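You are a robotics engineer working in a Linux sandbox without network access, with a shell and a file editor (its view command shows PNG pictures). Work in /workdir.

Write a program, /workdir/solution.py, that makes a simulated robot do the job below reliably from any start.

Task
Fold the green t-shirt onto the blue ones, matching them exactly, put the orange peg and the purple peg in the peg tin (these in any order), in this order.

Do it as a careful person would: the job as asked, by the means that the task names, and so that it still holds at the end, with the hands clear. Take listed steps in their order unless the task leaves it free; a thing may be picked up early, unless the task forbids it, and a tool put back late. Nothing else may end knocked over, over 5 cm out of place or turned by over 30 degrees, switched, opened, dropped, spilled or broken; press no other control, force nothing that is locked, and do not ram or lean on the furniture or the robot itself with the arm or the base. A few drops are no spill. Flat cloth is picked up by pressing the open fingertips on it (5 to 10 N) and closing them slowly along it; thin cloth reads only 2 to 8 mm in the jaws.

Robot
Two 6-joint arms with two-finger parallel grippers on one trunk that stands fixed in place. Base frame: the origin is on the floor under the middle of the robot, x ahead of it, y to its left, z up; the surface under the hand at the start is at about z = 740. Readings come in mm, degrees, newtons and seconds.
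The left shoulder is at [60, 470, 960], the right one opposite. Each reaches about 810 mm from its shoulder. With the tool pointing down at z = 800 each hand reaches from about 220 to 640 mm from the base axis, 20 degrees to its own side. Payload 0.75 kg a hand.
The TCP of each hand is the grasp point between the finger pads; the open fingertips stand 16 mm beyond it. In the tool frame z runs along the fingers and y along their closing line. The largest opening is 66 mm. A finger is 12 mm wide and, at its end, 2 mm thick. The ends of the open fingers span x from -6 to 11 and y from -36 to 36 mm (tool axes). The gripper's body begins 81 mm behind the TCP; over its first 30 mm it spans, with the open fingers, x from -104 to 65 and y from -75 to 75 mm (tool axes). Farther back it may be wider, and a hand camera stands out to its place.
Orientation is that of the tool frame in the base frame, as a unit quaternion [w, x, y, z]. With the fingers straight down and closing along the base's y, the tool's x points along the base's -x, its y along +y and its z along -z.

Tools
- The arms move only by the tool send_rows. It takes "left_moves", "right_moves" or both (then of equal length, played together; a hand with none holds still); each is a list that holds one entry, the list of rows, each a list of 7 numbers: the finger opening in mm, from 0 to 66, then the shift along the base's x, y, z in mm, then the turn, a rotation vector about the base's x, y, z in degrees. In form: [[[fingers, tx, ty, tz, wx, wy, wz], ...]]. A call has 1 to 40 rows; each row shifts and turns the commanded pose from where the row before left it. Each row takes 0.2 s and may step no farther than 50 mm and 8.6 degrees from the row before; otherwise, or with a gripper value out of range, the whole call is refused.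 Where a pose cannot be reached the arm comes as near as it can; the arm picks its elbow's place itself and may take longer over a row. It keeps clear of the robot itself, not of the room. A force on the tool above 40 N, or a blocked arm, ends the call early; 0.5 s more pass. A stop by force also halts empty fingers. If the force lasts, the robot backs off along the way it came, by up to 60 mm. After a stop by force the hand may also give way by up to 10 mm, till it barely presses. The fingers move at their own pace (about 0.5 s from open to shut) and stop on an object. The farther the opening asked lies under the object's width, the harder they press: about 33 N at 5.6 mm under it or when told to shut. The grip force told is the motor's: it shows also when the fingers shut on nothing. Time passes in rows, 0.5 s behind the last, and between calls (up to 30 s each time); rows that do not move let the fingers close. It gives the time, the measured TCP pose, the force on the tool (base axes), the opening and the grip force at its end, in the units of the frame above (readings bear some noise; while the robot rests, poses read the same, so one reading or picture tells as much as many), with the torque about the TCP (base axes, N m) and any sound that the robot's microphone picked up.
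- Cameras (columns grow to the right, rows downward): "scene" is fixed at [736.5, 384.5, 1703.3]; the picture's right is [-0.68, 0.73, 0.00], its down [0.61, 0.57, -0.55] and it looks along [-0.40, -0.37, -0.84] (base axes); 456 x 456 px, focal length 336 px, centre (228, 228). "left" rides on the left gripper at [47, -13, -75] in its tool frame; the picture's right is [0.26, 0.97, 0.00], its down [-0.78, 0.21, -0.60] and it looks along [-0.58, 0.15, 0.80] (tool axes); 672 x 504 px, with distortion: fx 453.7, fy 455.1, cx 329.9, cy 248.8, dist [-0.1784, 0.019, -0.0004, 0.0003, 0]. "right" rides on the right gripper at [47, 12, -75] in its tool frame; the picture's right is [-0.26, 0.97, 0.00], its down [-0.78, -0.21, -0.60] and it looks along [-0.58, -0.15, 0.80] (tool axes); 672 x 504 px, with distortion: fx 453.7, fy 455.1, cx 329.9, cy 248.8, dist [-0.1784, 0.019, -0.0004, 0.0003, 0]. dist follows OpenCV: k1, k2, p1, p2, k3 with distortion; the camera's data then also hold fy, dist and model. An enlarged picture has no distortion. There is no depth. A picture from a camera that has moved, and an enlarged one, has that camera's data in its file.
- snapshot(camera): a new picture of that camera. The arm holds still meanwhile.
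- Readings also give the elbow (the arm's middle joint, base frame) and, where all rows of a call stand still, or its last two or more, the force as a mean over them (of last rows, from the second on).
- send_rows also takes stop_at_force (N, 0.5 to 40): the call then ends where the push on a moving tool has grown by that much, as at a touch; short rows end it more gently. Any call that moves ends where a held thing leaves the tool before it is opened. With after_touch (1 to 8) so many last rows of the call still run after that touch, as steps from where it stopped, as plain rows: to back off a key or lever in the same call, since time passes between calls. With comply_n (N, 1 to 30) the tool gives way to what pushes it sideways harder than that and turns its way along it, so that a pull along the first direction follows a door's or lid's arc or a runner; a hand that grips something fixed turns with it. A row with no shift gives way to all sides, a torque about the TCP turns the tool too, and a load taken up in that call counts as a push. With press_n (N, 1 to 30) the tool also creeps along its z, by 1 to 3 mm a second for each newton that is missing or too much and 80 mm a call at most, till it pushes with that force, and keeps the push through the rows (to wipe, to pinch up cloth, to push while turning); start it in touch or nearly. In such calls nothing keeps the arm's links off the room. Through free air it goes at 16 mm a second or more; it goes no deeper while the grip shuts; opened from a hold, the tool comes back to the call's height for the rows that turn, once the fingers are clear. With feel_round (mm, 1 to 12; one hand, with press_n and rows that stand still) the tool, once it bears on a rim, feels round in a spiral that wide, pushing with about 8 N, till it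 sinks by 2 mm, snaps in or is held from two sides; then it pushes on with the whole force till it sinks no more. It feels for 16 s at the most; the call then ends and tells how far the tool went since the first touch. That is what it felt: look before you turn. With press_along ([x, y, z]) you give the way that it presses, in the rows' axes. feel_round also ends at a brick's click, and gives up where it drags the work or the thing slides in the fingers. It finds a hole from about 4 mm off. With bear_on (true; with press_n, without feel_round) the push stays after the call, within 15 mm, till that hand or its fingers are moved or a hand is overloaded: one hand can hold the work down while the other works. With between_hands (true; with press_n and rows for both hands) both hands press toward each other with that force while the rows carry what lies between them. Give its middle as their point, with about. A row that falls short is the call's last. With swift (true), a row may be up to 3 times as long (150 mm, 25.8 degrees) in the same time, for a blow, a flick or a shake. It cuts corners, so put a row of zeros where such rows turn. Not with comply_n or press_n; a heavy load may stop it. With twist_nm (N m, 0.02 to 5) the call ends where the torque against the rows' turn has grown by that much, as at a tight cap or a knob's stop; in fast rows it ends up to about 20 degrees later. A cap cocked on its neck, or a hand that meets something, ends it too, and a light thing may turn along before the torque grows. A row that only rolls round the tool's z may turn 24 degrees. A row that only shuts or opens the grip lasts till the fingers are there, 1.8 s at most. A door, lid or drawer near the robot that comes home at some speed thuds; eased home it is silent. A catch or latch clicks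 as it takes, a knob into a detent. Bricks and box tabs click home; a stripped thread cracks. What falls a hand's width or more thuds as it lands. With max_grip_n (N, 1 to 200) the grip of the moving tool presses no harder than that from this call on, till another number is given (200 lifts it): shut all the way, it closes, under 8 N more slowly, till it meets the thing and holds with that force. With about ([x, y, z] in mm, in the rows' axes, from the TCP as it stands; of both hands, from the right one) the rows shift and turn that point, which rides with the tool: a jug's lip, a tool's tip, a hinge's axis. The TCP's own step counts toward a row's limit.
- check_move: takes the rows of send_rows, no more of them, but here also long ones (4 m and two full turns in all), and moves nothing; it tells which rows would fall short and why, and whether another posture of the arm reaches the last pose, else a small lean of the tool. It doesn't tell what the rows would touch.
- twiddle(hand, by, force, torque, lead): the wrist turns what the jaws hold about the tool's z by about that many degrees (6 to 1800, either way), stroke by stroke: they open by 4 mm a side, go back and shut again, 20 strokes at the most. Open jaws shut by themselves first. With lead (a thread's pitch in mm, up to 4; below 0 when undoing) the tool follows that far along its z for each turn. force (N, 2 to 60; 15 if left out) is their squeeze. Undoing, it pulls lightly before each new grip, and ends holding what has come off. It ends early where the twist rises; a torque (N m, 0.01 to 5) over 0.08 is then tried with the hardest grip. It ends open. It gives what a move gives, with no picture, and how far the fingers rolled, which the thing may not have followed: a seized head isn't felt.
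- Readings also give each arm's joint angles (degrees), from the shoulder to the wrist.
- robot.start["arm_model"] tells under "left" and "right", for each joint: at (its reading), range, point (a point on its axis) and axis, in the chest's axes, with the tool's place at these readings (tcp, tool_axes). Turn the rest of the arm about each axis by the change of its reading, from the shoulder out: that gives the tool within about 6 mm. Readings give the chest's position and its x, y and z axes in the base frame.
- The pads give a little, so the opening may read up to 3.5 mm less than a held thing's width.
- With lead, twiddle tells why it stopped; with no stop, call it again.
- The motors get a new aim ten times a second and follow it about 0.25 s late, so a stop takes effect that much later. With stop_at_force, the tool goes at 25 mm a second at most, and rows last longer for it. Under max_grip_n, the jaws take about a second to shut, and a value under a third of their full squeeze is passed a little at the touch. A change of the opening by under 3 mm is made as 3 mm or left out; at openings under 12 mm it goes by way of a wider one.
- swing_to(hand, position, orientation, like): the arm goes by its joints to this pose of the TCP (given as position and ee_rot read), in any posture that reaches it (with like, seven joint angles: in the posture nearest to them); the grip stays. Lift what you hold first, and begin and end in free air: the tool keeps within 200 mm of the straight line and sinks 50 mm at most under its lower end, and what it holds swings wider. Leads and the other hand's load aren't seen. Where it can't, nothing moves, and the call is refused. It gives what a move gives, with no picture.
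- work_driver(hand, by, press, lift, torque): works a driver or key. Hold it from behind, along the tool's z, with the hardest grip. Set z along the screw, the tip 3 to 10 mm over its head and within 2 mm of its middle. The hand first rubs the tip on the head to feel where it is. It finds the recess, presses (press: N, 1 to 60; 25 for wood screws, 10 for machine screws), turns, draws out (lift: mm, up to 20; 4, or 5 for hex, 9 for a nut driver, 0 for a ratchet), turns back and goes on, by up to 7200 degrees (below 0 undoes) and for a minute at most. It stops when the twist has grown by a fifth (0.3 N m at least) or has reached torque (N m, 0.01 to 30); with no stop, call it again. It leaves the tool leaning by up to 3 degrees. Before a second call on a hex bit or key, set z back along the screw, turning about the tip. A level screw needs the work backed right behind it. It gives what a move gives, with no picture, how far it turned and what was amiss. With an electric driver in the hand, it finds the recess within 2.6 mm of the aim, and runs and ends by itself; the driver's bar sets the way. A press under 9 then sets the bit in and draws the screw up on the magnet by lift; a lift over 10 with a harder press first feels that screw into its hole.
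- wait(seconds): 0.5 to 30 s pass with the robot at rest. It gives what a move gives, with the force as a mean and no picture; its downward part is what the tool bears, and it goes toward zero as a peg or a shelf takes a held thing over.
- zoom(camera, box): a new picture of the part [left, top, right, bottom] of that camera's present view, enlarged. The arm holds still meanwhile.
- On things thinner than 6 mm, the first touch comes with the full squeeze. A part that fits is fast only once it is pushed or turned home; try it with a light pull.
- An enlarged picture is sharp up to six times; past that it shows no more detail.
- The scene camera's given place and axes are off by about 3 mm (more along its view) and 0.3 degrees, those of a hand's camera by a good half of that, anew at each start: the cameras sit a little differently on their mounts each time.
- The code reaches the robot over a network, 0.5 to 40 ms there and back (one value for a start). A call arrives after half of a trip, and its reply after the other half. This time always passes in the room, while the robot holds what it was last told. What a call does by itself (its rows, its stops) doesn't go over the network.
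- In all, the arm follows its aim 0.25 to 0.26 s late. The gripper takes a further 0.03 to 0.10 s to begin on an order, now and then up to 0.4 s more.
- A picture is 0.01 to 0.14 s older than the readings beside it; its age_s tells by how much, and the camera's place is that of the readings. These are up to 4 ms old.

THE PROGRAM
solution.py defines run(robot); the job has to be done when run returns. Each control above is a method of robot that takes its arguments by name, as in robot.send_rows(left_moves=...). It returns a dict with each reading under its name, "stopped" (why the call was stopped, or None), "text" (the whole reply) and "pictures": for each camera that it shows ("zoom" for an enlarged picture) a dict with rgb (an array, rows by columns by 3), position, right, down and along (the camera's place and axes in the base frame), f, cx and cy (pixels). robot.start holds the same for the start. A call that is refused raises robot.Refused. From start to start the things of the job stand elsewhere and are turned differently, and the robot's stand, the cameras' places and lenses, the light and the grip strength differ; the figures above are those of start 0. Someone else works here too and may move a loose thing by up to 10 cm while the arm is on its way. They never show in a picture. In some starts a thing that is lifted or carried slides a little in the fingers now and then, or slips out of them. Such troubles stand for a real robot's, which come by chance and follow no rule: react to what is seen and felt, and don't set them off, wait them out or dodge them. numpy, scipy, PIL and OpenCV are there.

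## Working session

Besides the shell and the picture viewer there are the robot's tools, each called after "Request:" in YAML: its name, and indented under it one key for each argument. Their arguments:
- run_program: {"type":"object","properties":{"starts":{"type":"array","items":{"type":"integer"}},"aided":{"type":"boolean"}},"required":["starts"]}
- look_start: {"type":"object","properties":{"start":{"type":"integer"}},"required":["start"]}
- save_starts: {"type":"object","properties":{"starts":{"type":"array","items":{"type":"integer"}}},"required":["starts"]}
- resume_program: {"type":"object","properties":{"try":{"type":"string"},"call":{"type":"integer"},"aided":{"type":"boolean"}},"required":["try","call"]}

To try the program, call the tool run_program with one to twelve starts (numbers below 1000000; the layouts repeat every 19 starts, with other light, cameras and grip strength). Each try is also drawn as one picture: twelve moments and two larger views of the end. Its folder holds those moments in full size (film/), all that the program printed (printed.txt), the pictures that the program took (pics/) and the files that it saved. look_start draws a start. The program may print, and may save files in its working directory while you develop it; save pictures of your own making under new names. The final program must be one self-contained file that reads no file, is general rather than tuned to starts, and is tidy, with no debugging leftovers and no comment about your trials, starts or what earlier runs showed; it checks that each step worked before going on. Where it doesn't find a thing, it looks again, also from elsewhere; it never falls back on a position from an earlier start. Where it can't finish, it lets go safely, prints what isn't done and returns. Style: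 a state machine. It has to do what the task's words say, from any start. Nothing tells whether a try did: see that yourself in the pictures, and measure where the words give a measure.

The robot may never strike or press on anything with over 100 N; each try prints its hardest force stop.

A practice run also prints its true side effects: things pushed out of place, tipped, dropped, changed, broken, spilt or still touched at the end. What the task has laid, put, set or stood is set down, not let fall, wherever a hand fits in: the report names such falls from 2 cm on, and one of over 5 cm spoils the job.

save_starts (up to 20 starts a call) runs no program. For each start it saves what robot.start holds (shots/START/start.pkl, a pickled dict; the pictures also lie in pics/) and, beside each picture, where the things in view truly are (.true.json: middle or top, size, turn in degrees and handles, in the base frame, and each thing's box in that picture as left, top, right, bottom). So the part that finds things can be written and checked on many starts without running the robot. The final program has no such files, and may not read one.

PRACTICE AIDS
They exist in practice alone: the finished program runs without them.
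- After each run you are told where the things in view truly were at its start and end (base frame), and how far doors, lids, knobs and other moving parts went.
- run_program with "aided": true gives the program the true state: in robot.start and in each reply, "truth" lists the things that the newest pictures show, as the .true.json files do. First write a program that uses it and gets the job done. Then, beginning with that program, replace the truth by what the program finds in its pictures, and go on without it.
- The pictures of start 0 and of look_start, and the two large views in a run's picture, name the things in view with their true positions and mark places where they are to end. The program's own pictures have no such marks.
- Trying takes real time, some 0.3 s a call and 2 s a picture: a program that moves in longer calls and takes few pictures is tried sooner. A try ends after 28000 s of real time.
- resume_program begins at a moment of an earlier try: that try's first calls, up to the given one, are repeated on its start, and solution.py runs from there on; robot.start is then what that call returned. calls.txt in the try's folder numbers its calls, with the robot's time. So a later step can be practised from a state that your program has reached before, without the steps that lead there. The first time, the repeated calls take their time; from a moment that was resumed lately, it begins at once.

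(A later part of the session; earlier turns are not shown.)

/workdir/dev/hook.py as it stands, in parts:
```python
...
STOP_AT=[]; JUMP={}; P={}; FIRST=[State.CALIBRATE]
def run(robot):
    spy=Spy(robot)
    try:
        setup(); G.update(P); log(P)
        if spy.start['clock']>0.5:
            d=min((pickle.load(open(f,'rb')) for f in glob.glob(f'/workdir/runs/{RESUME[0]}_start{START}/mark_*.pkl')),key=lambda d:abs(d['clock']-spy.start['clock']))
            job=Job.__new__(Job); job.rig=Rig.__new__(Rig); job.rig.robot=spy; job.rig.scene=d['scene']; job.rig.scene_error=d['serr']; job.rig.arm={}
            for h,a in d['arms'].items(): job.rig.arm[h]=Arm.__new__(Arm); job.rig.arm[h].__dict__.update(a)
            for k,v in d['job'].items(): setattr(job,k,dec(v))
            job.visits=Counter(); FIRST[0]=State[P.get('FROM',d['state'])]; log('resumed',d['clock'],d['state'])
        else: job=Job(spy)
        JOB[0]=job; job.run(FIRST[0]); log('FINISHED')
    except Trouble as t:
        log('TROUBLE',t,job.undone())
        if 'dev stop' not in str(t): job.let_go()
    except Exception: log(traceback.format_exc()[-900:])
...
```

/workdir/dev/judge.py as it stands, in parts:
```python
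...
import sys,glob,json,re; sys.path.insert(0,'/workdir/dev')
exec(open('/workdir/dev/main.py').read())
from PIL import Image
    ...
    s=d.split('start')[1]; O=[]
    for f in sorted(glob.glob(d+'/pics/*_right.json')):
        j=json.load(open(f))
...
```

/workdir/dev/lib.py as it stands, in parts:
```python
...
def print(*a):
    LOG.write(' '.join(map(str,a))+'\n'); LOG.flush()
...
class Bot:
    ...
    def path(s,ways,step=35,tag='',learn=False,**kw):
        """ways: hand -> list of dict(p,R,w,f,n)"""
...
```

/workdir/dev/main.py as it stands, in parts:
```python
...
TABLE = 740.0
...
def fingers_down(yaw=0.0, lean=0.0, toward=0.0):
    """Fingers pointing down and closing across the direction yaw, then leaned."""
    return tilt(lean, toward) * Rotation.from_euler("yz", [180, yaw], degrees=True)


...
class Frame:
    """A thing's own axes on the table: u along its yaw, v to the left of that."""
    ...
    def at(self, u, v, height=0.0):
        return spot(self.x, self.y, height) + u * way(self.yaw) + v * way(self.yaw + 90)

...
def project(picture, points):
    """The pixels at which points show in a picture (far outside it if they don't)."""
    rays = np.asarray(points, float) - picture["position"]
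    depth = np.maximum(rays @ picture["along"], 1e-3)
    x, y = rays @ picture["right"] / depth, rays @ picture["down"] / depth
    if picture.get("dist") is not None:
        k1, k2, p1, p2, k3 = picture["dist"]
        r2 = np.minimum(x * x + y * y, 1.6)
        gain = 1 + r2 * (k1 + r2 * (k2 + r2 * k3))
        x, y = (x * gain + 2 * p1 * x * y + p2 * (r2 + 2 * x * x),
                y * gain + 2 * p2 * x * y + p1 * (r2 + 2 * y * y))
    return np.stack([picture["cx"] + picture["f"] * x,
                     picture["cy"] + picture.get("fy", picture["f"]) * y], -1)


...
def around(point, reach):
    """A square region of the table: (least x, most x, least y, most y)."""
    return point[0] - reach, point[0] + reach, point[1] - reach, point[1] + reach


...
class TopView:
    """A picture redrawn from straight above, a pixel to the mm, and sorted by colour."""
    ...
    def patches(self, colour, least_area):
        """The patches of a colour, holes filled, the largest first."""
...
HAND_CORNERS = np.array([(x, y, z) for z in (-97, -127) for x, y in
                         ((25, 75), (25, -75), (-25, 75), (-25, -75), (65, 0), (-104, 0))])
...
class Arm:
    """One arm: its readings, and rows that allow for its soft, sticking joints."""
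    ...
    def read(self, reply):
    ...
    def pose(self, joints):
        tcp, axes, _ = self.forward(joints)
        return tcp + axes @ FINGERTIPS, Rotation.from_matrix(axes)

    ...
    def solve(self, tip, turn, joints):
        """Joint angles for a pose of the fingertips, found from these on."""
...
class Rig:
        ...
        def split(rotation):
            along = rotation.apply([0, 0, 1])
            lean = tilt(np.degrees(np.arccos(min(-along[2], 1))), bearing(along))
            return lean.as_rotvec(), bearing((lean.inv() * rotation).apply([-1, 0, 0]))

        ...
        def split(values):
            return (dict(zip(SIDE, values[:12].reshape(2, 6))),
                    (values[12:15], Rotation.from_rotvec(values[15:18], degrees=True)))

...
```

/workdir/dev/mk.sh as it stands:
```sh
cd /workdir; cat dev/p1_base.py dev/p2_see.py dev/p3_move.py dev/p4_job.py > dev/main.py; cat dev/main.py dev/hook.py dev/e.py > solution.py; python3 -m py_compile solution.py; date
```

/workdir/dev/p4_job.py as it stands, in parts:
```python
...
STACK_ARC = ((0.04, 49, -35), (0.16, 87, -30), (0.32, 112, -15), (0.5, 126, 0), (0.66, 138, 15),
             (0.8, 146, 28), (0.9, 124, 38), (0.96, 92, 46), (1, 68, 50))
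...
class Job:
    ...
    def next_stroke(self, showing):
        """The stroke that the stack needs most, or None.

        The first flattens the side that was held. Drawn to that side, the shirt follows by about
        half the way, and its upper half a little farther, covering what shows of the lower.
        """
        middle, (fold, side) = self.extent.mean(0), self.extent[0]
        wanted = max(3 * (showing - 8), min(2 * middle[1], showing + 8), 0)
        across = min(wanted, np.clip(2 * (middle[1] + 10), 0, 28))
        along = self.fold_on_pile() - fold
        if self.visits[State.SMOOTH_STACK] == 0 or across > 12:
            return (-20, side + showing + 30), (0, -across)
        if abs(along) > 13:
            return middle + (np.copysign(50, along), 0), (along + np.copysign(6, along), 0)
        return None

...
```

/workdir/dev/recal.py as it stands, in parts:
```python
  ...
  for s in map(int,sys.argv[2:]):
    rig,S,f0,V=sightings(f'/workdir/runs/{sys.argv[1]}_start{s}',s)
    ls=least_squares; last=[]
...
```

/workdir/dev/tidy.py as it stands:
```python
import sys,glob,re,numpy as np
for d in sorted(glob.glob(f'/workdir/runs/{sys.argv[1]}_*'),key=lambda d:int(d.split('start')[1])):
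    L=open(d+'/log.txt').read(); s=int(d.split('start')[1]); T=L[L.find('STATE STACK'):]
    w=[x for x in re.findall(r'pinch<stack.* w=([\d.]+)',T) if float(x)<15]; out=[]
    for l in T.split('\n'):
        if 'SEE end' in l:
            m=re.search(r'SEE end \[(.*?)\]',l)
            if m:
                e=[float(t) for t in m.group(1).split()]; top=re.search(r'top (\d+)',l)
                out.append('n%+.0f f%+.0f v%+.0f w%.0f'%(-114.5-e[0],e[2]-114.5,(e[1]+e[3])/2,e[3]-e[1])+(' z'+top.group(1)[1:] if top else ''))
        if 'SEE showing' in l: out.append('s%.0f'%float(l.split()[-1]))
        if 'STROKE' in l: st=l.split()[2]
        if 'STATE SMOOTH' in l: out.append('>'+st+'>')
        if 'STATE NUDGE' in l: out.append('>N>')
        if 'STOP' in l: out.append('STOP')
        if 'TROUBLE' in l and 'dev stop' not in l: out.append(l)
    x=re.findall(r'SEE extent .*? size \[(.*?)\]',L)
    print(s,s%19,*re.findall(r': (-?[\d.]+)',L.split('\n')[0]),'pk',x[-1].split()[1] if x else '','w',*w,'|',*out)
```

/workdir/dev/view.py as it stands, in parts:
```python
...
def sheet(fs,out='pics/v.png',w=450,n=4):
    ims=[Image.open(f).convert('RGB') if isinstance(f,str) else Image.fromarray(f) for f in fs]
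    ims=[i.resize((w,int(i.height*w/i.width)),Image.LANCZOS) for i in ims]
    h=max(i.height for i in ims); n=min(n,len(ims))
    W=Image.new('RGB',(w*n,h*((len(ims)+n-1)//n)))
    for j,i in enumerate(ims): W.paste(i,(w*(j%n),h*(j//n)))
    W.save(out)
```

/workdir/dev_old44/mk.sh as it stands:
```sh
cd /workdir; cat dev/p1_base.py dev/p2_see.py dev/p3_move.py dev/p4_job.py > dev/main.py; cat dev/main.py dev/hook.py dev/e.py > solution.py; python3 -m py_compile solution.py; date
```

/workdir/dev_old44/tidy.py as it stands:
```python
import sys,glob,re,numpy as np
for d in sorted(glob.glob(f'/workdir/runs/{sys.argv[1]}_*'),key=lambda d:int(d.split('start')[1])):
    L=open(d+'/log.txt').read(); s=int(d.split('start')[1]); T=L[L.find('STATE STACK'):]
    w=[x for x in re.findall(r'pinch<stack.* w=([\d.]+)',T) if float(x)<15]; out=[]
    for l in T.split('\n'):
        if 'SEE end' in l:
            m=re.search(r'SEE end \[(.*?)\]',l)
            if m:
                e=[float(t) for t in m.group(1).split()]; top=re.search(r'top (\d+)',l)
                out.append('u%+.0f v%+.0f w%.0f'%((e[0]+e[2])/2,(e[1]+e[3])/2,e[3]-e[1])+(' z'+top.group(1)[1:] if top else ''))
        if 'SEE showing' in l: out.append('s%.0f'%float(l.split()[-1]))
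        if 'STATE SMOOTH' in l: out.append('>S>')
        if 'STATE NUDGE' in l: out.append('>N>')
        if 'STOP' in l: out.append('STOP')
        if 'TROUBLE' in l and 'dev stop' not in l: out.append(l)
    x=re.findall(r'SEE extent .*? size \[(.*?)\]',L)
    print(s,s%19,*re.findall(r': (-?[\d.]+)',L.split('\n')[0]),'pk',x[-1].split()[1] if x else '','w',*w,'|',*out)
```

```bash
cd /workdir; python3 dev/judge.py 048; ls runs/048_start598 runs/048_start598/film; cat runs/048_start598/*.txt | head -40
```

```text
589 0 strokes 1 over n,r,f,l [-18  -7   4  -6] size [216 176] yaw -4 fill 0.90 showing 8 dz -15
590 1 strokes 1 over n,r,f,l [-21   8  15 -11] size [222 186] yaw -8 fill 0.76 showing 8 dz -13
591 2 strokes 1 over n,r,f,l [-19  -4   1  -6] size [211 179] yaw 2 fill 0.76 showing 8 dz -8
592 3 strokes 1 over n,r,f,l [-6  2 -4 13] size [219 204] yaw -6 fill 0.87 showing 0 dz -10
593 4 strokes 1 over n,r,f,l [ 2 -7 -8 -5] size [223 177] yaw -2 fill 0.76 showing 6 dz -3
594 5 strokes 1 over n,r,f,l [-14  -6  -2   1] size [212 185] yaw 3 fill 0.76 showing 0 dz -13
595 6 strokes 1 over n,r,f,l [-13   8  -3  -2] size [213 195] yaw -1 fill 0.78 showing 7 dz -10
596 7 strokes 1 over n,r,f,l [-16  -3   1  -3] size [213 183] yaw -2 fill 0.76 showing 10 dz -11
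597 8 strokes 3 over n,r,f,l [-9 -4 -1  9] size [219 194] yaw 3 fill 0.89 showing 0 dz -11
598 9 strokes 1 over n,r,f,l [-10  16   0 -15] size [219 190] yaw -3 fill 0.76 showing 22 dz -5
599 10 strokes 1 over n,r,f,l [-12  12  -8  -4] size [209 197] yaw -1 fill 0.88 showing 18 dz -9
600 11 strokes 2 over n,r,f,l [-15   0   3  -8] size [217 181] yaw 0 fill 0.78 showing 16 dz -4
mean [-1.260e+01  1.300e+00 -2.000e-01 -3.000e+00  2.162e+02  1.873e+02
  8.600e+00] sd [5.9 7.6 5.8 7.6 4.2 8.3 6.8]
runs/048_start598:
calls.txt
film
film.png
pics
printed.txt
solution.py

runs/048_start598/film:
00_0s.png
01_23s.png
02_42s.png
03_70s.png
04_88s.png
05_110s.png
06_135s.png
07_161s.png
08_193s.png
09_245s.png
10_290s.png
11_342s.png
1 3.8 s send_rows
2 3.8 s zoom
3 4.1 s zoom
4 10.5 s send_rows
5 10.5 s snapshot
6 10.7 s snapshot
7 13.5 s send_rows
8 13.5 s snapshot
9 13.6 s snapshot
10 16.8 s send_rows
11 16.8 s snapshot
12 16.9 s snapshot
13 21.0 s send_rows
14 21.0 s snapshot
15 21.1 s snapshot
16 23.5 s send_rows
17 23.5 s snapshot
18 23.6 s snapshot
19 27.0 s send_rows
20 27.1 s zoom
21 29.8 s send_rows
22 29.8 s zoom
23 33.8 s send_rows
24 33.8 s zoom
25 34.0 s zoom
26 37.1 s send_rows
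27 37.1 s zoom
28 40.9 s send_rows
29 42.2 s send_rows
30 43.7 s send_rows
31 45.1 s send_rows
32 46.2 s send_rows
33 50.4 s send_rows
34 50.4 s zoom
35 54.4 s send_rows
36 54.4 s zoom
37 54.6 s zoom
38 57.7 s send_rows
39 57.7 s zoom
40 60.1 s send_rows
```

View /workdir/pics/v.png

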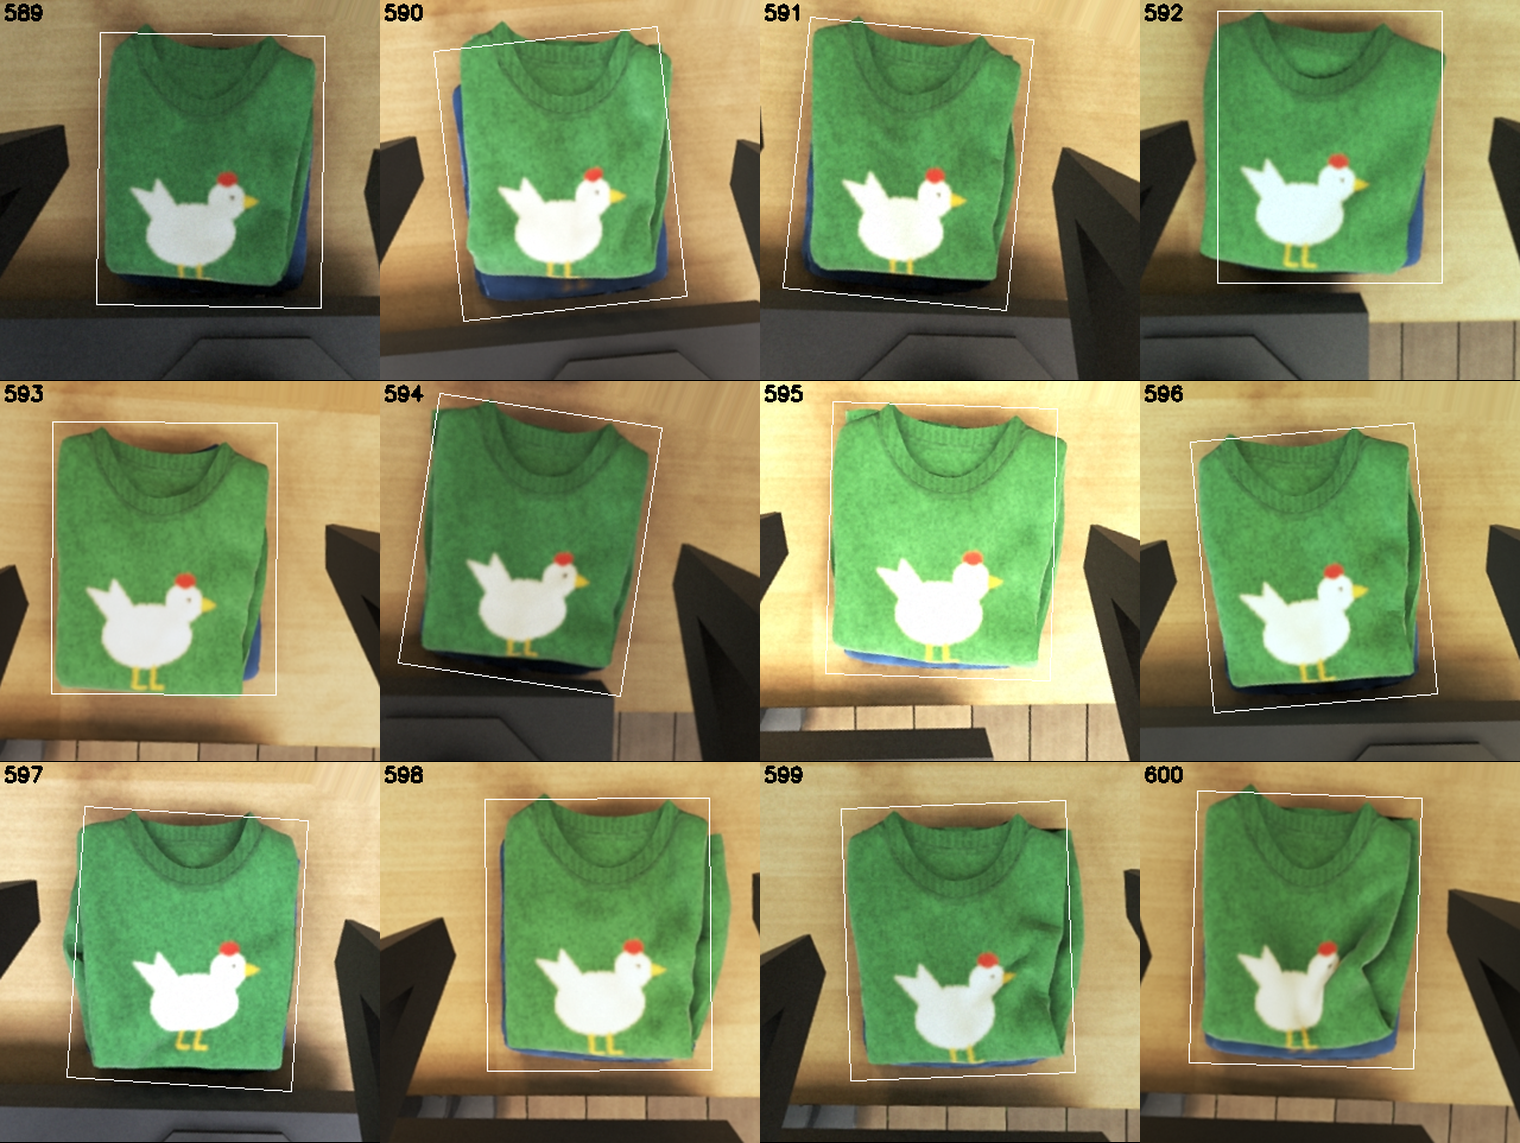

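```bash
cd /workdir; cat dev/hemo.py; for r in 044 045 046; do python3 dev/hemo.py $r; python3 dev/tidy.py $r; done
```

```text
"""hem offset by stage (aided runs)"""
import sys,glob,re,ast,numpy as np
def parse(l):
    m=re.search(r'true c (\[.*?\]) hem (\[.*?\]) (\[.*?\]) neck (\[.*?\]) top (\d+)',l)
    return [np.array(ast.literal_eval(m.group(i))) for i in range(1,6)] if m else None
rows=[]
for run in sys.argv[1:]:
  for d in sorted(glob.glob(f'/workdir/runs/{run}_*'),key=lambda d:int(d.split('start')[1])):
    L=open(d+'/log.txt').read().split('\n'); P=ast.literal_eval(re.sub(r'array','',L[0][7:])) if 'array' not in L[0] else {}
    g=lambda n:[l for l in L if n in l and 'true c' in l]
    try:
        i0=max(i for i,l in enumerate(L) if 'STATE FOLD_HEM' in l)
        sl=[l for l in L[:i0] if 'SEE strip' in l][-1]; S=parse(sl); H=parse([l for l in L[i0:] if 'SEE packet' in l][0]); X=parse(g('SEE extent')[-1]); E=parse(g('SEE end')[0])
    except Exception as e: continue
    f=[float(x) for x in re.search(r'strip \((.*?)\)',sl).group(1).split(',')]
    w=[float(x) for x in re.search(r'\) \[(.*?)\]',sl).group(1).split()]
    est=f[1]+434*np.sin(np.radians(f[2]))
    tips=[float(re.search(r'tip=\[\s*\S+\s+(\S+)',l).group(1)) for l in L[i0:] if 'fold_hem<run' in l]
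    off=lambda T:(T[1][1]+T[2][1])/2-T[3][1]; gap=lambda T:np.linalg.norm((T[1]-T[2])[:2])
    pw=re.findall(r'pinch<stack.* w=([\d.]+)','\n'.join(L)); pw=[x for x in pw if float(x)<15]
    s=int(d.split('start')[1])
    print(run,s,'%2d'%(s%19),'land',P.get('HEM_LANDING',-8),'w',w,'scene err %+3.0f drift %+3.0f tips-est %+3.0f hem-tips %+3.0f sep %3.0f'%(est-S[3][1],H[3][1]-S[3][1],np.mean(tips[-2:])-est,(H[1][1]+H[2][1])/2-np.mean(tips[-2:]),tips[-1]-tips[-2]),
      'off H %+3.0f X %+3.0f E %+3.0f'%(off(H),off(X),off(E)),'gap %3.0f %3.0f %3.0f'%(gap(S),gap(H),gap(E)),'top',E[4],*pw)
    rows.append((est-S[3][1],H[3][1]-S[3][1],np.mean(tips[-2:])-est-P.get('HEM_LANDING',-8),(H[1][1]+H[2][1])/2-np.mean(tips[-2:]),off(H)-P.get('HEM_LANDING',-8),off(E)-off(X)))
print(np.round(np.mean(rows,0),1),np.round(np.std(rows,0),1))
044 532  0 land -8 w [71.0, 96.0] scene err  +4 drift  -1 tips-est  -8 hem-tips  -2 sep  92 off H  -4 X  -2 E  -6 gap 111  97  95 top 823 6.7
044 533  1 land -8 w [67.0, 97.0] scene err  +3 drift  -3 tips-est  -7 hem-tips  +1 sep  88 off H  +0 X  +2 E -16 gap 106 102 115 top 828 8.8
044 534  2 land -8 w [81.0, 99.0] scene err  +6 drift  -3 tips-est  -7 hem-tips -15 sep 107 off H -12 X -14 E +12 gap 112 101 111 top 827 6.2 7.5
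044 537  5 land -8 w [75.0, 90.0] scene err  +1 drift  -1 tips-est  -6 hem-tips  +3 sep 105 off H  -2 X  +0 E -18 gap 117 112 130 top 826 8.2
044 538  6 land -8 w [83.0, 91.0] scene err  +6 drift  +8 tips-est  -7 hem-tips +10 sep 107 off H  +1 X  +0 E  -4 gap  36  75  91 top 820 6.9
044 540  8 land -8 w [77.0, 92.0] scene err  +7 drift  -2 tips-est  -6 hem-tips  +4 sep  93 off H  +6 X  +8 E -32 gap 114 106 123 top 843 7.7
044 542 10 land -8 w [87.0, 96.0] scene err  +4 drift  +7 tips-est  -6 hem-tips  +6 sep 109 off H  -3 X  -4 E +14 gap  89 118 146 top 828 7.6
044 544 12 land -8 w [67.0, 90.0] scene err  +1 drift  +1 tips-est -10 hem-tips  +4 sep  86 off H  -6 X  -6 E  -6 gap 113 108 121 top 832 8.0
044 545 13 land -8 w [75.0, 89.0] scene err  +2 drift  +1 tips-est  -4 hem-tips  +2 sep 105 off H  -1 X  -1 E -12 gap 126 124 150 top 830 9.7
044 547 15 land -8 w [82.0, 99.0] scene err  +7 drift  +0 tips-est  -8 hem-tips +21 sep 111 off H +20 X +20 E -26 gap  89  97 113 top 827 7.9
044 549 17 land -8 w [75.0, 89.0] scene err  +2 drift  -2 tips-est  -6 hem-tips  +0 sep  92 off H  -2 X  +1 E -16 gap 118 107 126 top 817 8.9
044 550 18 land -8 w [82.0, 91.0] scene err  -1 drift  -2 tips-est -10 hem-tips  +2 sep 113 off H  -7 X  -8 E  -4 gap 130 110 134 top 831 7.6
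[ 3.6  0.2  0.9  3.   7.2 -9.2] [ 2.6  3.5  1.5  7.8  7.8 20.1]
045 551  0 land -8 w [68.0, 94.0] scene err  +7 drift  +3 tips-est  -6 hem-tips  +6 sep  88 off H  +4 X  +4 E -13 gap 112  98 109 top 820 6.7
045 552  1 land -8 w [69.0, 93.0] scene err  +6 drift  +1 tips-est  -8 hem-tips  -4 sep  87 off H  -6 X  -4 E  -6 gap 106  99 110 top 819 8.0
045 553  2 land -8 w [76.0, 99.0] scene err  +3 drift  +6 tips-est -10 hem-tips  +0 sep  94 off H -12 X -12 E  -4 gap 128 119 144 top 824 7.8
045 556  5 land -8 w [71.0, 85.0] scene err  -3 drift  -2 tips-est  -4 hem-tips  +1 sep 101 off H  -4 X  -1 E -17 gap 127 115 139 top 824 7.2
045 557  6 land -8 w [72.0, 94.0] scene err  +4 drift  +0 tips-est  -8 hem-tips  +0 sep  94 off H  -4 X  -2 E  -2 gap 108 102 111 top 824 6.6
045 559  8 land -8 w [67.0, 88.0] scene err  +6 drift  +0 tips-est  -2 hem-tips  +2 sep  90 off H  +6 X  +4 E -24 gap 109 107 128 top 828 7.7
045 561 10 land -8 w [71.0, 87.0] scene err  +3 drift  +0 tips-est  -6 hem-tips  -2 sep  96 off H  -5 X  -6 E  +4 gap  85  75  84 top 821 7.0
045 563 12 land -8 w [63.0, 86.0] scene err +10 drift  +6 tips-est  -6 hem-tips  +1 sep  72 off H  -1 X  -0 E -12 gap  94  89 116 top 826 7.6
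045 564 13 land -8 w [73.0, 93.0] scene err +18 drift  +5 tips-est  -6 hem-tips -10 sep  89 off H  -4 X  -4 E  +0 gap 102  82  89 top 827 6.8
045 566 15 land -8 w [66.0, 83.0] scene err  -7 drift  -2 tips-est  -5 hem-tips  +6 sep  91 off H  -3 X  -2 E  -6 gap 106 110 118 top 831 6.7
045 568 17 land -8 w [76.0, 91.0] scene err  -6 drift  -9 tips-est  -7 hem-tips  -4 sep  99 off H  -8 X  -9 E  -6 gap 110 126 125 top 823 7.0
045 569 18 land -8 w [72.0, 92.0] scene err  +9 drift  +0 tips-est  -2 hem-tips  -1 sep  95 off H  +6 X  +6 E -23 gap 117 121 139 top 824 8.5
[ 4.3  0.7  2.1 -0.4  5.4 -6.8] [ 6.6  4.   2.2  4.4  5.3 12.6]
046 570  0 land -8 w [68.0, 91.0] scene err  +5 drift  -1 tips-est  -8 hem-tips  -8 sep  86 off H -10 X  -6 E  -3 gap 108 106 113 top 822 8.0
046 571  1 land -8 w [64.0, 89.0] scene err  -6 drift  +2 tips-est  -7 hem-tips  +6 sep  77 off H  -9 X  -9 E  +2 gap 105 102 115 top 827 8.1
046 572  2 land -8 w [66.0, 87.0] scene err  +4 drift  -1 tips-est  -9 hem-tips  -2 sep  86 off H  -6 X  -4 E -15 gap 112 105 120 top 823 8.2
046 575  5 land -8 w [69.0, 90.0] scene err  -6 drift  +1 tips-est  -7 hem-tips  -4 sep  94 off H -18 X -17 E  -6 gap 104 101 123 top 829 8.1
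046 576  6 land -8 w [80.0, 94.0] scene err  +5 drift  +1 tips-est  -7 hem-tips  +6 sep 104 off H  +4 X  +4 E -18 gap 134 126 152 top 823 8.3
046 578  8 land -8 w [76.0, 96.0] scene err  +7 drift  +2 tips-est  -6 hem-tips  -4 sep  93 off H  -5 X  -6 E +18 gap 123 118 113 top 826 7.0
046 580 10 land -8 w [75.0, 95.0] scene err  +7 drift  +7 tips-est -11 hem-tips  +6 sep  86 off H  -6 X  -4 E  -2 gap  58  61  78 top 828 4.2 6.5
046 582 12 land -8 w [65.0, 93.0] scene err  +8 drift  +3 tips-est -10 hem-tips  +2 sep  79 off H  -2 X  -2 E -16 gap 106 101 118 top 824 7.2
046 583 13 land -8 w [86.0, 100.0] scene err  +5 drift  +0 tips-est  -6 hem-tips  +8 sep 130 off H  +7 X  +9 E -35 gap 152 155 206 top 822 7.0
046 585 15 land -8 w [75.0, 97.0] scene err  +1 drift  -1 tips-est  -8 hem-tips  +6 sep 100 off H  +0 X  +2 E -18 gap 119 111 134 top 825 7.8
046 587 17 land -8 w [69.0, 90.0] scene err +10 drift  +4 tips-est  -7 hem-tips  +4 sep  75 off H  +2 X  -1 E -10 gap 113 110 127 top 830 7.9
046 588 18 land -8 w [79.0, 97.0] scene err  +6 drift  +5 tips-est  -5 hem-tips  +4 sep 100 off H  +0 X  +2 E -16 gap 121 112 128 top 832 4.3 8.7
[ 3.8  1.8  0.3  2.2  4.5 -7.3] [ 4.9  2.4  1.6  4.9  6.5 18. ]
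570 0 pk 168. w 8.0 | n-26 f+14 v+12 w183 z22 s13 >(0,-23)> n-24 f+12 v+8 w179 z19 s7 >(0,-15)> n-24 f+10 v+6 w180 z20 s5 >(-19,0)> n-24 f+8 v+6 w179 z18 s7 >(0,-13)> n-24 f+8 v+6 w179 z18 s5
571 1 pk 176. w 8.1 | n+8 f-10 v+20 w186 z27 s0 >(0,-28)> n+8 f-10 v+16 w191 z17 s0 >(0,-28)> n+8 f-10 v+14 w195 z17 s0 >(0,-28)> n+8 f-8 v+10 w198 z18 s0 >(0,-20)> n+8 f-8 v+6 w199 z19 s0
572 2 pk 173. w 8.2 | n-16 f+14 v+16 w195 z23 s10 >(0,-28)> n-16 f+14 v-6 w196 z23 s5
575 5 pk 183. w 8.1 | n-16 f+6 v+7 w206 z29 s16 >(0,-24)> n-14 f+6 v-5 w204 z18 s10
576 6 pk 183. w 8.3 | n-20 f+6 v+0 w199 z23 s15 >(0,-21)> n-16 f+8 v-9 w202 z16 s10 >(-18,0)> n-14 f+2 v-10 w200 z16 s10 >(-15,0)> n-14 f+2 v-11 w198 z16 s11
578 8 pk 186. w 7.0 | n-14 f-6 v+10 w195 z26 s0 >(0,-21)> n-14 f-0 v+6 w199 z19 s0 >(0,-13)> n-12 f-0 v+5 w200 z19 s0 >(0,-10)> n-12 f-0 v+4 w201 z19 s0
580 10 pk 181. w 4.2 6.5 | n+2 f-16 v-2 w195 z28 s11 >(0,-9)> n+2 f-16 v-6 w195 z21 s8 >(15,0)> n-2 f-10 v-6 w193 z24 s9
582 12 pk 176. w 7.2 | n-10 f-2 v+16 w190 z24 s9 >(0,-28)> n-8 f+0 v+6 w185 z17 s0 >(0,-13)> n-8 f+0 v+4 w184 z19 s0
583 13 pk 201. w 7.0 | n+2 f-10 v-0 w227 z22 s26 >(0,-19)> n-0 f-10 v-4 w225 z17 s24 >(0,-11)> n-2 f-10 v-6 w222 z17 s22
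585 15 pk 185. w 7.8 | n-26 f+18 v+2 w198 z25 s8 >(0,-4)> n-26 f+18 v+2 w197 z16 s9 >(-18,0)> n-22 f+16 v+0 w194 z16 s10 >(-15,0)> n-20 f+10 v-1 w192 z20 s10
587 17 pk 180. w 7.9 | n+24 f-18 v+12 w194 z30 s9 >(0,-24)> n+16 f-18 v+3 w192 z23 s0 >(23,0)> n+10 f-12 v+3 w190 z26 s0 >(17,0)> n+8 f-12 v+3 w190 z26 s0 >(16,0)> n+8 f-10 v+3 w190 z26 s0
588 18 pk 184. w 4.3 8.7 | n-14 f+4 v-6 w199 z32 s11 >(0,-7)> n-16 f+4 v-8 w197 z18 s9Traceback (most recent call last):
  File "/workdir/dev/tidy.py", line 13, in <module>
    if 'STATE SMOOTH' in l: out.append('>'+st+'>')
                                           ^^
NameError: name 'st' is not defined. Did you mean: 's'?
Traceback (most recent call last):
  File "/workdir/dev/tidy.py", line 13, in <module>
    if 'STATE SMOOTH' in l: out.append('>'+st+'>')
                                           ^^
NameError: name 'st' is not defined. Did you mean: 's'?
```

```bash
cd /workdir; cat > dev/pre.py <<'E'
"""python3 dev/pre.py RUN starts : packet before the flip, after it, at the end (pure runs)"""
import sys,glob,json; sys.path.insert(0,'/workdir/dev')
exec(open('/workdir/dev/main.py').read())
from PIL import Image
from view import sheet
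def load(f):
    d=json.load(open(f)); p={k:(np.array(v) if isinstance(v,list) else v) for k,v in d.items()}; p['rgb']=np.array(Image.open(f[:-4]+'png').convert('RGB')); return p
rows=[[],[]]
for s in sys.argv[2].split(','):
    d=f'/workdir/runs/{sys.argv[1]}_start{s}'; O=[]
    for f in sorted(glob.glob(d+'/pics/*_right.json')):
        j=json.load(open(f))
        if j['along'][2]<-.95 and j['position'][2]>1130 and j['position'][1]<-50: O.append(f)
    P=[load(f) for f in O]; top=P[-1]['position']
    pk=[p for p in P if np.linalg.norm((p['position']-top)[:2])>100][-1]
    ends=[p for p in P if np.linalg.norm((p['position']-top)[:2])<45 and not TopView(p,around(top,190),30).patches('blue',22000)]
    for r,(p,h) in zip(rows,((pk,20),(ends[0],55))):
        im=np.ascontiguousarray(TopView(p,around(p['position'],150),h).rgb[::-1,::-1]); cv2.putText(im,s,(3,16),0,.55,(0,0,0),2); r.append(im)
sheet(rows[0]+rows[1],'/workdir/pics/v.png',w=300,n=len(rows[0]))
E
python3 dev/pre.py 048 593,596,598,599,600
```

```text
(no output)
```

View /workdir/pics/v.png

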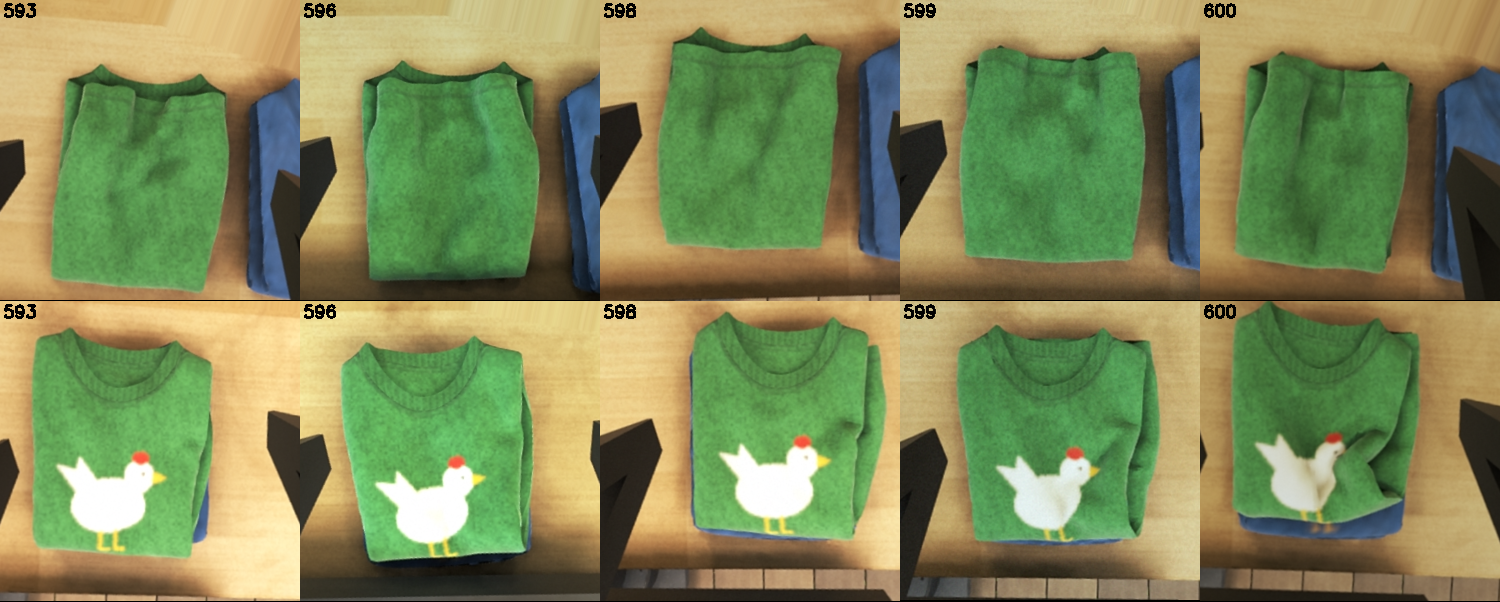

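```bash
cd /workdir; sed -i 's/w=\[x for x in/st=""; w=[x for x in/' dev/tidy.py; python3 dev/tidy.py 044; python3 dev/tidy.py 045; awk '/def check_stack/,/# ---- handling pegs/' runs/044_start540/solution.py; grep -A12 'STATE SMOOTH' runs/044_start540/log.txt | head -30;  grep -A8 'STATE SMOOTH' runs/046_start575/log.txt | head -12
```

```text
532 0 44 34 pk 179. w 6.7 | n-10 f+0 v+8 w193 z23 s9 >> n-8 f-2 v-8 w195 z20 s0 >N> n-8 f-0 v-0 w193 z19 s0
533 1 52 34 pk 181. w 8.8 | n-10 f+2 v+6 w195 z28 s13 >> n-6 f-2 v-21 w196 z19 s5 >N> n-10 f+2 v-9 w212 z23 s25 >> n-8 f+2 v-12 w208 z15 s15 >> n-8 f+4 v-15 w206 z16 s9 >N> n-8 f+0 v-9 w214 z14 s23 >> n-6 f+4 v-10 w215 z14 s17 >N> n-8 f+2 v-8 w216 z14 s27
534 2 50 28 pk 193. w 6.2 7.5 | n-10 f+2 v-11 w218 z27 s13 >> n-8 f+0 v-16 w207 z16 s0 >N> n-16 f+4 v-8 w219 z18 s11 >> n-12 f+4 v-14 w210 z16 s0 >N> n-18 f+4 v-7 w212 z16 s7
537 5 44 34 pk 181. w 8.2 | n-8 f+6 v-3 w202 z26 s18 >> n-6 f+6 v-3 w202 z17 s17 >> n-6 f+6 v-4 w200 z17 s16 >> n-8 f+6 v-6 w198 z18 s14 >> n-8 f+4 v-9 w196 z19 s11 >N> n-10 f+14 v-4 w201 z18 s17
538 6 52 34 pk 192. w 6.9 | n-10 f-4 v-10 w202 z20 s17 >> n-10 f-4 v-10 w202 z19 s16 >> n-10 f-4 v-10 w201 z19 s15 >> n-10 f-4 v-11 w200 z19 s13 >> n-10 f-4 v-12 w199 z18 s8 >N> n-10 f-6 v-11 w200 z18 s13 >N> n-10 f-6 v-11 w200 z18 s17 >N> n-10 f-6 v-10 w201 z21 s18
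540 8 50 28 pk 182. w 7.7 | n-18 f+4 v-6 w197 z43 s20 >> n-14 f+4 v-20 w191 z19 s0 >N> n-10 f-2 v-4 w197 z20 s12 >> n-6 f-2 v-20 w193 z17 s0 >N> n-10 f-2 v-6 w199 z20 s13 >> n-8 f-0 v-18 w190 z16 s0 >N> n-8 f-4 v-4 w200 z18 s14 >> n-8 f-0 v-16 w197 z18 s7
542 10 44 34 pk 200. w 7.6 | n-16 f-2 v-3 w212 z28 s6 >> n-14 f-0 v-7 w218 z20 s0
544 12 52 34 pk 183. w 8.0 | n-20 f+6 v+7 w198 z32 s8 >> n-14 f+4 v-14 w202 z19 s0 >N> n-16 f+4 v+2 w205 z23 s6
545 13 50 28 pk 179. w 9.7 | n-8 f-2 v-18 w199 z30 s16 >> n-10 f-2 v-24 w187 z22 s7 >N> n-10 f+2 v-16 w198 z26 s19 >> n-10 f-0 v-21 w188 z22 s5 >N> n-10 f-0 v-16 w198 z22 s14 >> n-12 f-2 v-24 w188 z21 s0 >N> n-12 f-0 v-14 w194 z23 s9
547 15 44 34 pk 195. w 7.9 | n-24 f+10 v+7 w208 z27 s13 >> n-22 f+8 v+6 w208 z27 s10
549 17 52 34 pk 171. w 8.9 | n-12 f-2 v-12 w193 z17 s16 >> n-10 f-2 v-16 w191 z17 s10 >N> n-10 f-4 v-10 w198 z13 s18 >> n-10 f-2 v-14 w193 z16 s11 >> n-12 f-2 v-16 w193 z18 s7 >N> n-12 f-4 v-8 w197 z15 s16 >> n-12 f-2 v-13 w196 z17 s10 >N> n-12 f-6 v-8 w201 z15 s16
550 18 50 28 pk 183. w 7.6 | n-14 f+10 v-16 w205 z31 s27 >> n-14 f+12 v-16 w204 z17 s21 >> n-14 f+10 v-18 w202 z17 s18 >> n-14 f+10 v-18 w201 z16 s16 >> n-18 f+10 v-20 w201 z16 s15 >N> n-16 f+6 v-12 w208 z18 s29 >N> n-14 f+4 v-6 w213 z19 s34
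551 0 -25 pk 171. w 6.7 | n-10 f+2 v+8 w186 z20 s9 >> n-10 f+4 v+3 w186 z18 s6
552 1 5 pk 176. w 8.0 | n-4 f+4 v+4 w186 z19 s6 >> n-4 f+4 v+2 w187 z20 s5
553 2 -25 pk 188. w 7.8 | n-28 f+10 v-4 w197 z24 s8 >> n-26 f+10 v-7 w198 z18 s6
556 5 5 pk 186. w 7.2 | n-10 f+2 v-8 w204 z24 s22 >> n-6 f+4 v-18 w200 z19 s13 >> n-4 f+6 v-22 w199 z19 s0
557 6 -25 pk 182. w 6.6 | n-16 f+4 v-4 w191 z24 s7 >> n-16 f+6 v-8 w191 z21 s0
559 8 5 pk 168. w 7.7 | n-12 f+4 v+6 w189 z28 s17 >> n-14 f+4 v-6 w189 z24 s16 >> n-14 f+4 v-16 w188 z22 s15 >> n-16 f+6 v-23 w186 z22 s12
561 10 -25 pk 170. w 7.0 | n-4 f-4 v+2 w183 z21 s8 >> n-4 f-6 v+0 w182 z17 s6
563 12 5 pk 177. w 7.6 | n-14 f+6 v+4 w184 z26 s7 >> n-14 f+8 v+2 w187 z21 s8
564 13 -25 pk 174. w 6.8 | n-6 f+2 v+0 w194 z27 s17 >> n-10 f+2 v-8 w192 z16 s13 >> n-12 f+2 v-14 w189 z15 s10
566 15 5 pk 165. w 6.7 | n-30 f+18 v+2 w180 z31 s13 >> n-32 f+20 v-4 w179 z18 s9
568 17 -25 pk 175. w 7.0 | n-12 f-0 v+0 w200 z23 s20 >> n-14 f-0 v-10 w199 z22 s13 >> n-14 f+4 v-15 w196 z20 s6
569 18 5 pk 176. w 8.5 | n-2 f+16 v-2 w201 z24 s19 >> n-10 f+18 v-14 w201 z19 s16 >> n-14 f+18 v-22 w193 z20 s12 >> n-18 f+18 v-28 w183 z20 s0
    def check_stack(self):
        """Measure from above how the green shirt lies on the blue ones."""
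        view = self.rig.overhead_view("right", self.pile, 55)
        pile = see_pile_again(view, self.pile)
        extent = see_extent(view, pile)
        if extent is None or np.any(np.abs(extent.mean(0)) > FOLDED / 2):
            return State.INSPECT
        self.pile, self.extent, self.showing = pile, extent, see_lower_half(view, pile)
        strokes, nudges = self.visits[State.SMOOTH_STACK], self.visits[State.NUDGE_STACK]
        if self.showing > (10 if strokes else 5) and strokes < len(STROKES):
            return State.SMOOTH_STACK
        if np.any(np.abs(self.offset_on_pile()) > (14, 8)) and nudges < 3:
            return State.NUDGE_STACK
        off = np.abs(np.abs(extent) - FOLDED / 2).max()
        if off > 40:
            raise Trouble(f"the green shirt lies {off:.0f} mm off an edge of the pile")
        self.stacked = True
        return State.FETCH_PEG

    def over_stack(self, u, v):
        """Bring the open fingertips over a point of the pile, one behind the other along it."""
        tip = self.pile.at(u, v, 115)
        side = np.sign(wrap(self.pile.yaw + 180 - self.rig.arm["right"].heading(self.pile.at(0, 0))))
        self.rig.travel("right", tip, fingers_down(self.pile.yaw + 90 * side), opening=66)

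    def smooth_stack(self):
        """Stroke the upper half lightly toward the side that was held, till it covers the lower."""
        height, length = STROKES[self.attempt - 1]
        end = self.extent[0, 1] + 18
        self.over_stack(-20, end + length)
        self.rig.move("right", Step(self.pile.at(-20, end + length, height), stride=15), settle=True)
        self.rig.move("right", Step(self.pile.at(-20, end, height), stride=8),
                      Step(self.pile.at(-20, end, 115), stride=20))
        return State.CHECK_STACK

    def nudge_stack(self):
        """Slide the whole green shirt on the pile, pressing on its leading part."""
        offset, arm = self.offset_on_pile(), self.rig.arm["right"]
        ahead = -offset / np.linalg.norm(offset)
        start = self.extent.mean(0) + (20, 40) * ahead
        self.over_stack(*start)
        self.touch_down("right", self.pile.at(*start, 50), force=4)
        pull = self.pile.at(*(7 * ahead - offset)) - self.pile.at(0, 0)
        self.rig.move("right", Step(arm.aim + pull, stride=6), press=4)
        self.rig.move("right", Step(np.r_[arm.tip[:2], TABLE + 115], stride=20))
        return State.CHECK_STACK

    # ---- handling pegs
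 212.2 STATE SMOOTH_STACK call 120
 216.1   travel<over_stack r tip=[ 295. -474.  847.] e=[ 4. -1. -8.] Fz=2 w=65.5 
 217.5   smooth_stack<run r tip=[ 294. -474.  797.] e=[ 3. -1. -3.] Fz=3 w=65.5 
 219.8   smooth_stack<run r tip=[ 295. -516.  864.] e=[ 6. -1.  9.] Fz=-4 w=65.5 
 219.8 STATE CHECK_STACK call 123
 223.6   travel<overhead_view r tip=[ 298. -440. 1103.] e=[-15.  -9.  11.] Fz=-3 w=65.5 
 223.6 SEE pile again (312,-430,-1.9) prior (312,-430,-1.9) blue [304, -436] -93
 223.6 SEE end [-101. -116.  119.   75.] size [220. 191.] frame (312,-430,-1.9) | true c [307, -454] hem [412, -410, 789] [393, -531, 785] neck [410, -459, 789] top 819 blue [304, -436] -93
 223.6 SEE showing 0.0
 223.6 STATE NUDGE_STACK call 125
 227.5   travel<over_stack r tip=[ 312. -415.  856.] e=[-2. -0.  1.] Fz=3 w=65.5 
 229.0   touch_down<nudge_stack r tip=[ 316. -414.  797.] e=[2. 1. 0.] Fz=3 w=65.5 
 230.6   touch_down<nudge_stack r tip=[ 316. -413.  795.] e=[2. 1. 0.] Fz=4 w=65.5 press 
--
 237.2 STATE SMOOTH_STACK call 132
 241.1   travel<over_stack r tip=[ 290. -481.  851.] e=[-0. -1. -4.] Fz=3 w=65.5 
 242.4   smooth_stack<run r tip=[ 295. -478.  796.] e=[ 4.  1. -1.] Fz=3 w=65.5 
 244.6   smooth_stack<run r tip=[ 294. -515.  863.] e=[ 4. -1.  8.] Fz=-3 w=65.5 
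 244.6 STATE CHECK_STACK call 135
 248.3   travel<overhead_view r tip=[ 292. -440. 1102.] e=[-20. -10.  10.] Fz=-2 w=65.5 
 248.3 SEE pile again (312,-430,-1.9) prior (312,-430,-1.9) blue [304, -436] -93
 248.3 SEE end [-108. -117.  113.   76.] size [222. 192.] frame (312,-430,-1.9) | true c [302, -457] hem [405, -407, 788] [393, -532, 787] neck [404, -455, 789] top 817 blue [304, -436] -93
 248.3 SEE showing 0.0
 248.3 STATE NUDGE_STACK call 137
 252.2   travel<over_stack r tip=[ 309. -412.  854.] e=[-4. -1. -1.] Fz=1 w=65.5 
 253.8   touch_down<nudge_stack r tip=[ 315. -409.  797.] e=[2. 2. 0.] Fz=3 w=65.5 
 255.3   touch_down<nudge_stack r tip=[ 315. -409.  794.] e=[2. 2. 0.] Fz=4 w=65.5 press 
--
 262.0 STATE SMOOTH_STACK call 144
 265.9   travel<over_stack r tip=[ 289. -488.  849.] e=[-1.  1. -6.] Fz=3 w=65.5 
 219.3 STATE SMOOTH_STACK call 119
 223.2   travel<smooth_stack r tip=[ 273. -581.  846.] e=[-4.  2. -9.] Fz=2 w=65.7 
 224.7   touch_down<smooth_stack r tip=[ 281. -585.  795.] e=[ 4. -2. -2.] Fz=3 w=65.7 
 226.3   touch_down<smooth_stack r tip=[ 281. -585.  792.] e=[ 4. -3.  0.] Fz=5 w=65.7 press 
 227.8   smooth_stack<run r tip=[ 285. -611.  791.] e=[10. -5.  0.] Fz=4 w=65.7 press 
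 229.1   smooth_stack<run r tip=[ 289. -616.  860.] e=[ 4. -5.  5.] Fz=-3 w=65.7 
 229.1 STATE CHECK_STACK call 124
 232.9   travel<overhead_view r tip=[ 282. -531. 1099.] e=[-19.   3.   7.] Fz=-2 w=65.7 
 232.9 SEE pile again (301,-534,-5.2) prior (301,-534,-5.2) blue [299, -535] -96
```

```bash
cd /workdir; cat dev/lay.py | head -14; cat > /tmp/ik.py <<'E'
import sys,pickle,glob,json; exec(open('/workdir/dev/main.py').read())
np.set_printoptions(precision=0,suppress=True,linewidth=200)
st=pickle.load(open(sorted(glob.glob('/workdir/shots/*/start.pkl'))[0],'rb'))
a=Arm('right',st); print(a.limits.T)
for x,y,yaw in ((295,-390,5),(295,-540,-6),(350,-560,5),(350,-400,-5),(345,-480,0),(300,-570,6)):
    p=Frame(x,y,yaw); j=a.joints.copy(); out=[]
    for lean in (0,20,35,50,60,70,76):
        tip=p.at(10,-72,62); t=fingers_down(yaw-3,lean,yaw+87); j=a.solve(tip,t,j); q,tt=a.pose(j)
        if lean>=50: out.append(f'{lean}:{j} e{np.linalg.norm(q-tip):.0f} low{(tip+t.apply(HAND_CORNERS))[:,2].min()-TABLE:.0f}')
    print(x,y,*out,sep='\n   ')
E
python3 /tmp/ik.py; python3 - <<'E'
import glob,json
seen={}
for f in glob.glob('/workdir/shots/*/pics/*scene.true.json')+glob.glob('/workdir/shots/*/*scene.true.json'):
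    s=int(f.split('/')[3]); T=json.load(open(f)); T=T if isinstance(T,list) else T.get('things',T.get('truth',[]))
    b=[o for o in T if o['name']=='folded blue t-shirt']; t=[o for o in T if o['name']=='peg tin']
    if b and t: seen[s%19]=(b[0]['centre'][:2],b[0]['yaw']+90,t[0]['centre'][:2])
for k in sorted(seen): print(k,*seen[k])
E
```

```text
import json,numpy as np,sys
sys.path.insert(0,'/workdir/dev')
from view import *
fs=[]
for k in range(19):
    T=json.load(open(f'shots/{k}/pics/000_scene.true.json'))['things']; p=load(f'shots/{k}/pics/000_scene.png')
    g=[o for o in T if o['name']=='green t-shirt'][0]; c=np.array(g['own_corners'])[:,:2]; O=(c[0]+c[1])/2; u=np.array(g['neck'][:2])-O
    s=f"{k:2d} cam{p['position'].astype(int)} h={O[0]:.0f} c={O[1]:.0f} a={np.degrees(np.arctan2(u[1],u[0])):.0f}"
    for n in ('orange peg','purple peg','folded blue t-shirt','wash tin','peg tin'):
        o=[o for o in T if o['name']==n]
        if o:
            o=max(o,key=lambda o:(o.get('centre') or o['top'])[2]); q=o.get('centre') or o['top']; s+=f" {n[:3]}({q[0]:.0f},{q[1]:.0f},{o['yaw']:.0f})"
    print(s); fs.append(p['rgb'])
sheet(fs,w=280,n=5)
[[-175. -104.    2. -175. -105. -175.]
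 [ 175.   70.  178.  175.  126.  175.]]
295
   -390
   50:[-31.  23. 132.  44.  66. -67.] e0 low67
   60:[-35.  30. 128.  46.  74. -72.] e0 low46
   70:[-37.  38. 124.  48.  82. -76.] e0 low25
   76:[-38.  42. 122.  48.  86. -78.] e0 low13
295
   -540
   50:[-55.  30. 115.  33.  77. -67.] e0 low67
   60:[-58.  37. 111.  35.  86. -69.] e0 low46
   70:[-59.  44. 106.  37.  94. -71.] e0 low25
   76:[-60.  48. 104.  38.  98. -72.] e0 low13
350
   -560
   50:[-46.  40.  95.  31.  87. -62.] e0 low67
   60:[-48.  46.  89.  34.  96. -63.] e0 low46
   70:[-49.  53.  84.  37. 105. -64.] e0 low25
   76:[-50.  56.  81.  40. 110. -64.] e0 low13
350
   -400
   50:[-32.  25. 128.  51.  65. -62.] e0 low67
   60:[-35.  31. 125.  54.  72. -68.] e0 low46
   70:[-37.  38. 122.  56.  80. -73.] e0 low25
   76:[-38.  43. 120.  57.  85. -75.] e0 low13
345
   -480
   50:[-41.  31. 114.  39.  75. -62.] e0 low67
   60:[-43.  37. 110.  42.  83. -65.] e0 low46
   70:[-45.  44. 106.  44.  91. -68.] e0 low25
   76:[-46.  48. 103.  46.  96. -69.] e0 low13
300
   -570
   50:[-52.  37. 101.  26.  87. -67.] e0 low67
   60:[-53.  43.  96.  29.  95. -69.] e0 low46
   70:[-54.  50.  90.  32. 104. -69.] e0 low25
   76:[-55.  54.  87.  33. 109. -69.] e0 low13
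0 [295.0, -439.0] -3.0 [575.0, -424.0]
1 [307.0, -436.0] 1.0 [569.0, -369.0]
2 [295.0, -421.0] -2.0 [592.0, -334.0]
5 [299.0, -535.0] -6.0 [509.0, -520.0]
6 [345.0, -565.0] -2.0 [663.0, -448.0]
8 [304.0, -436.0] -3.0 [560.0, -358.0]
10 [346.0, -473.0] 2.0 [670.0, -386.0]
11 [346.0, -487.0] 2.0 [607.0, -446.0]
12 [295.0, -390.0] 1.0 [559.0, -361.0]
14 [304.0, -519.0] 6.0 [522.0, -514.0]
15 [295.0, -513.0] -3.0 [532.0, -481.0]
16 [310.0, -431.0] 4.0 [580.0, -418.0]
17 [342.0, -511.0] -3.0 [620.0, -440.0]
```

```bash
cd /workdir; cat > dev/e.py <<'E'
def setup():
    STOP_AT.append('FETCH_PEG')
    P.update(STACK_ARC=((0.04, 49, -35), (0.16, 87, -30), (0.32, 112, -13), (0.5, 126, 8), (0.66, 138, 28), (0.8, 146, 45), (0.9, 124, 58), (0.96, 92, 66), (1, 66, 69)))
E
sed -i 's/return (-20, side + showing + 30), (0, -across)/return (-20, side + showing + 23), (0, -across)/' dev/p4_job.py
sed -i 's/G.update(P); log(P)/G.update(P); log({k:v for k,v in P.items() if np.isscalar(v)})/' dev/hook.py
sh dev/mk.sh
```

```text
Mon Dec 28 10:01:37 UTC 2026
```

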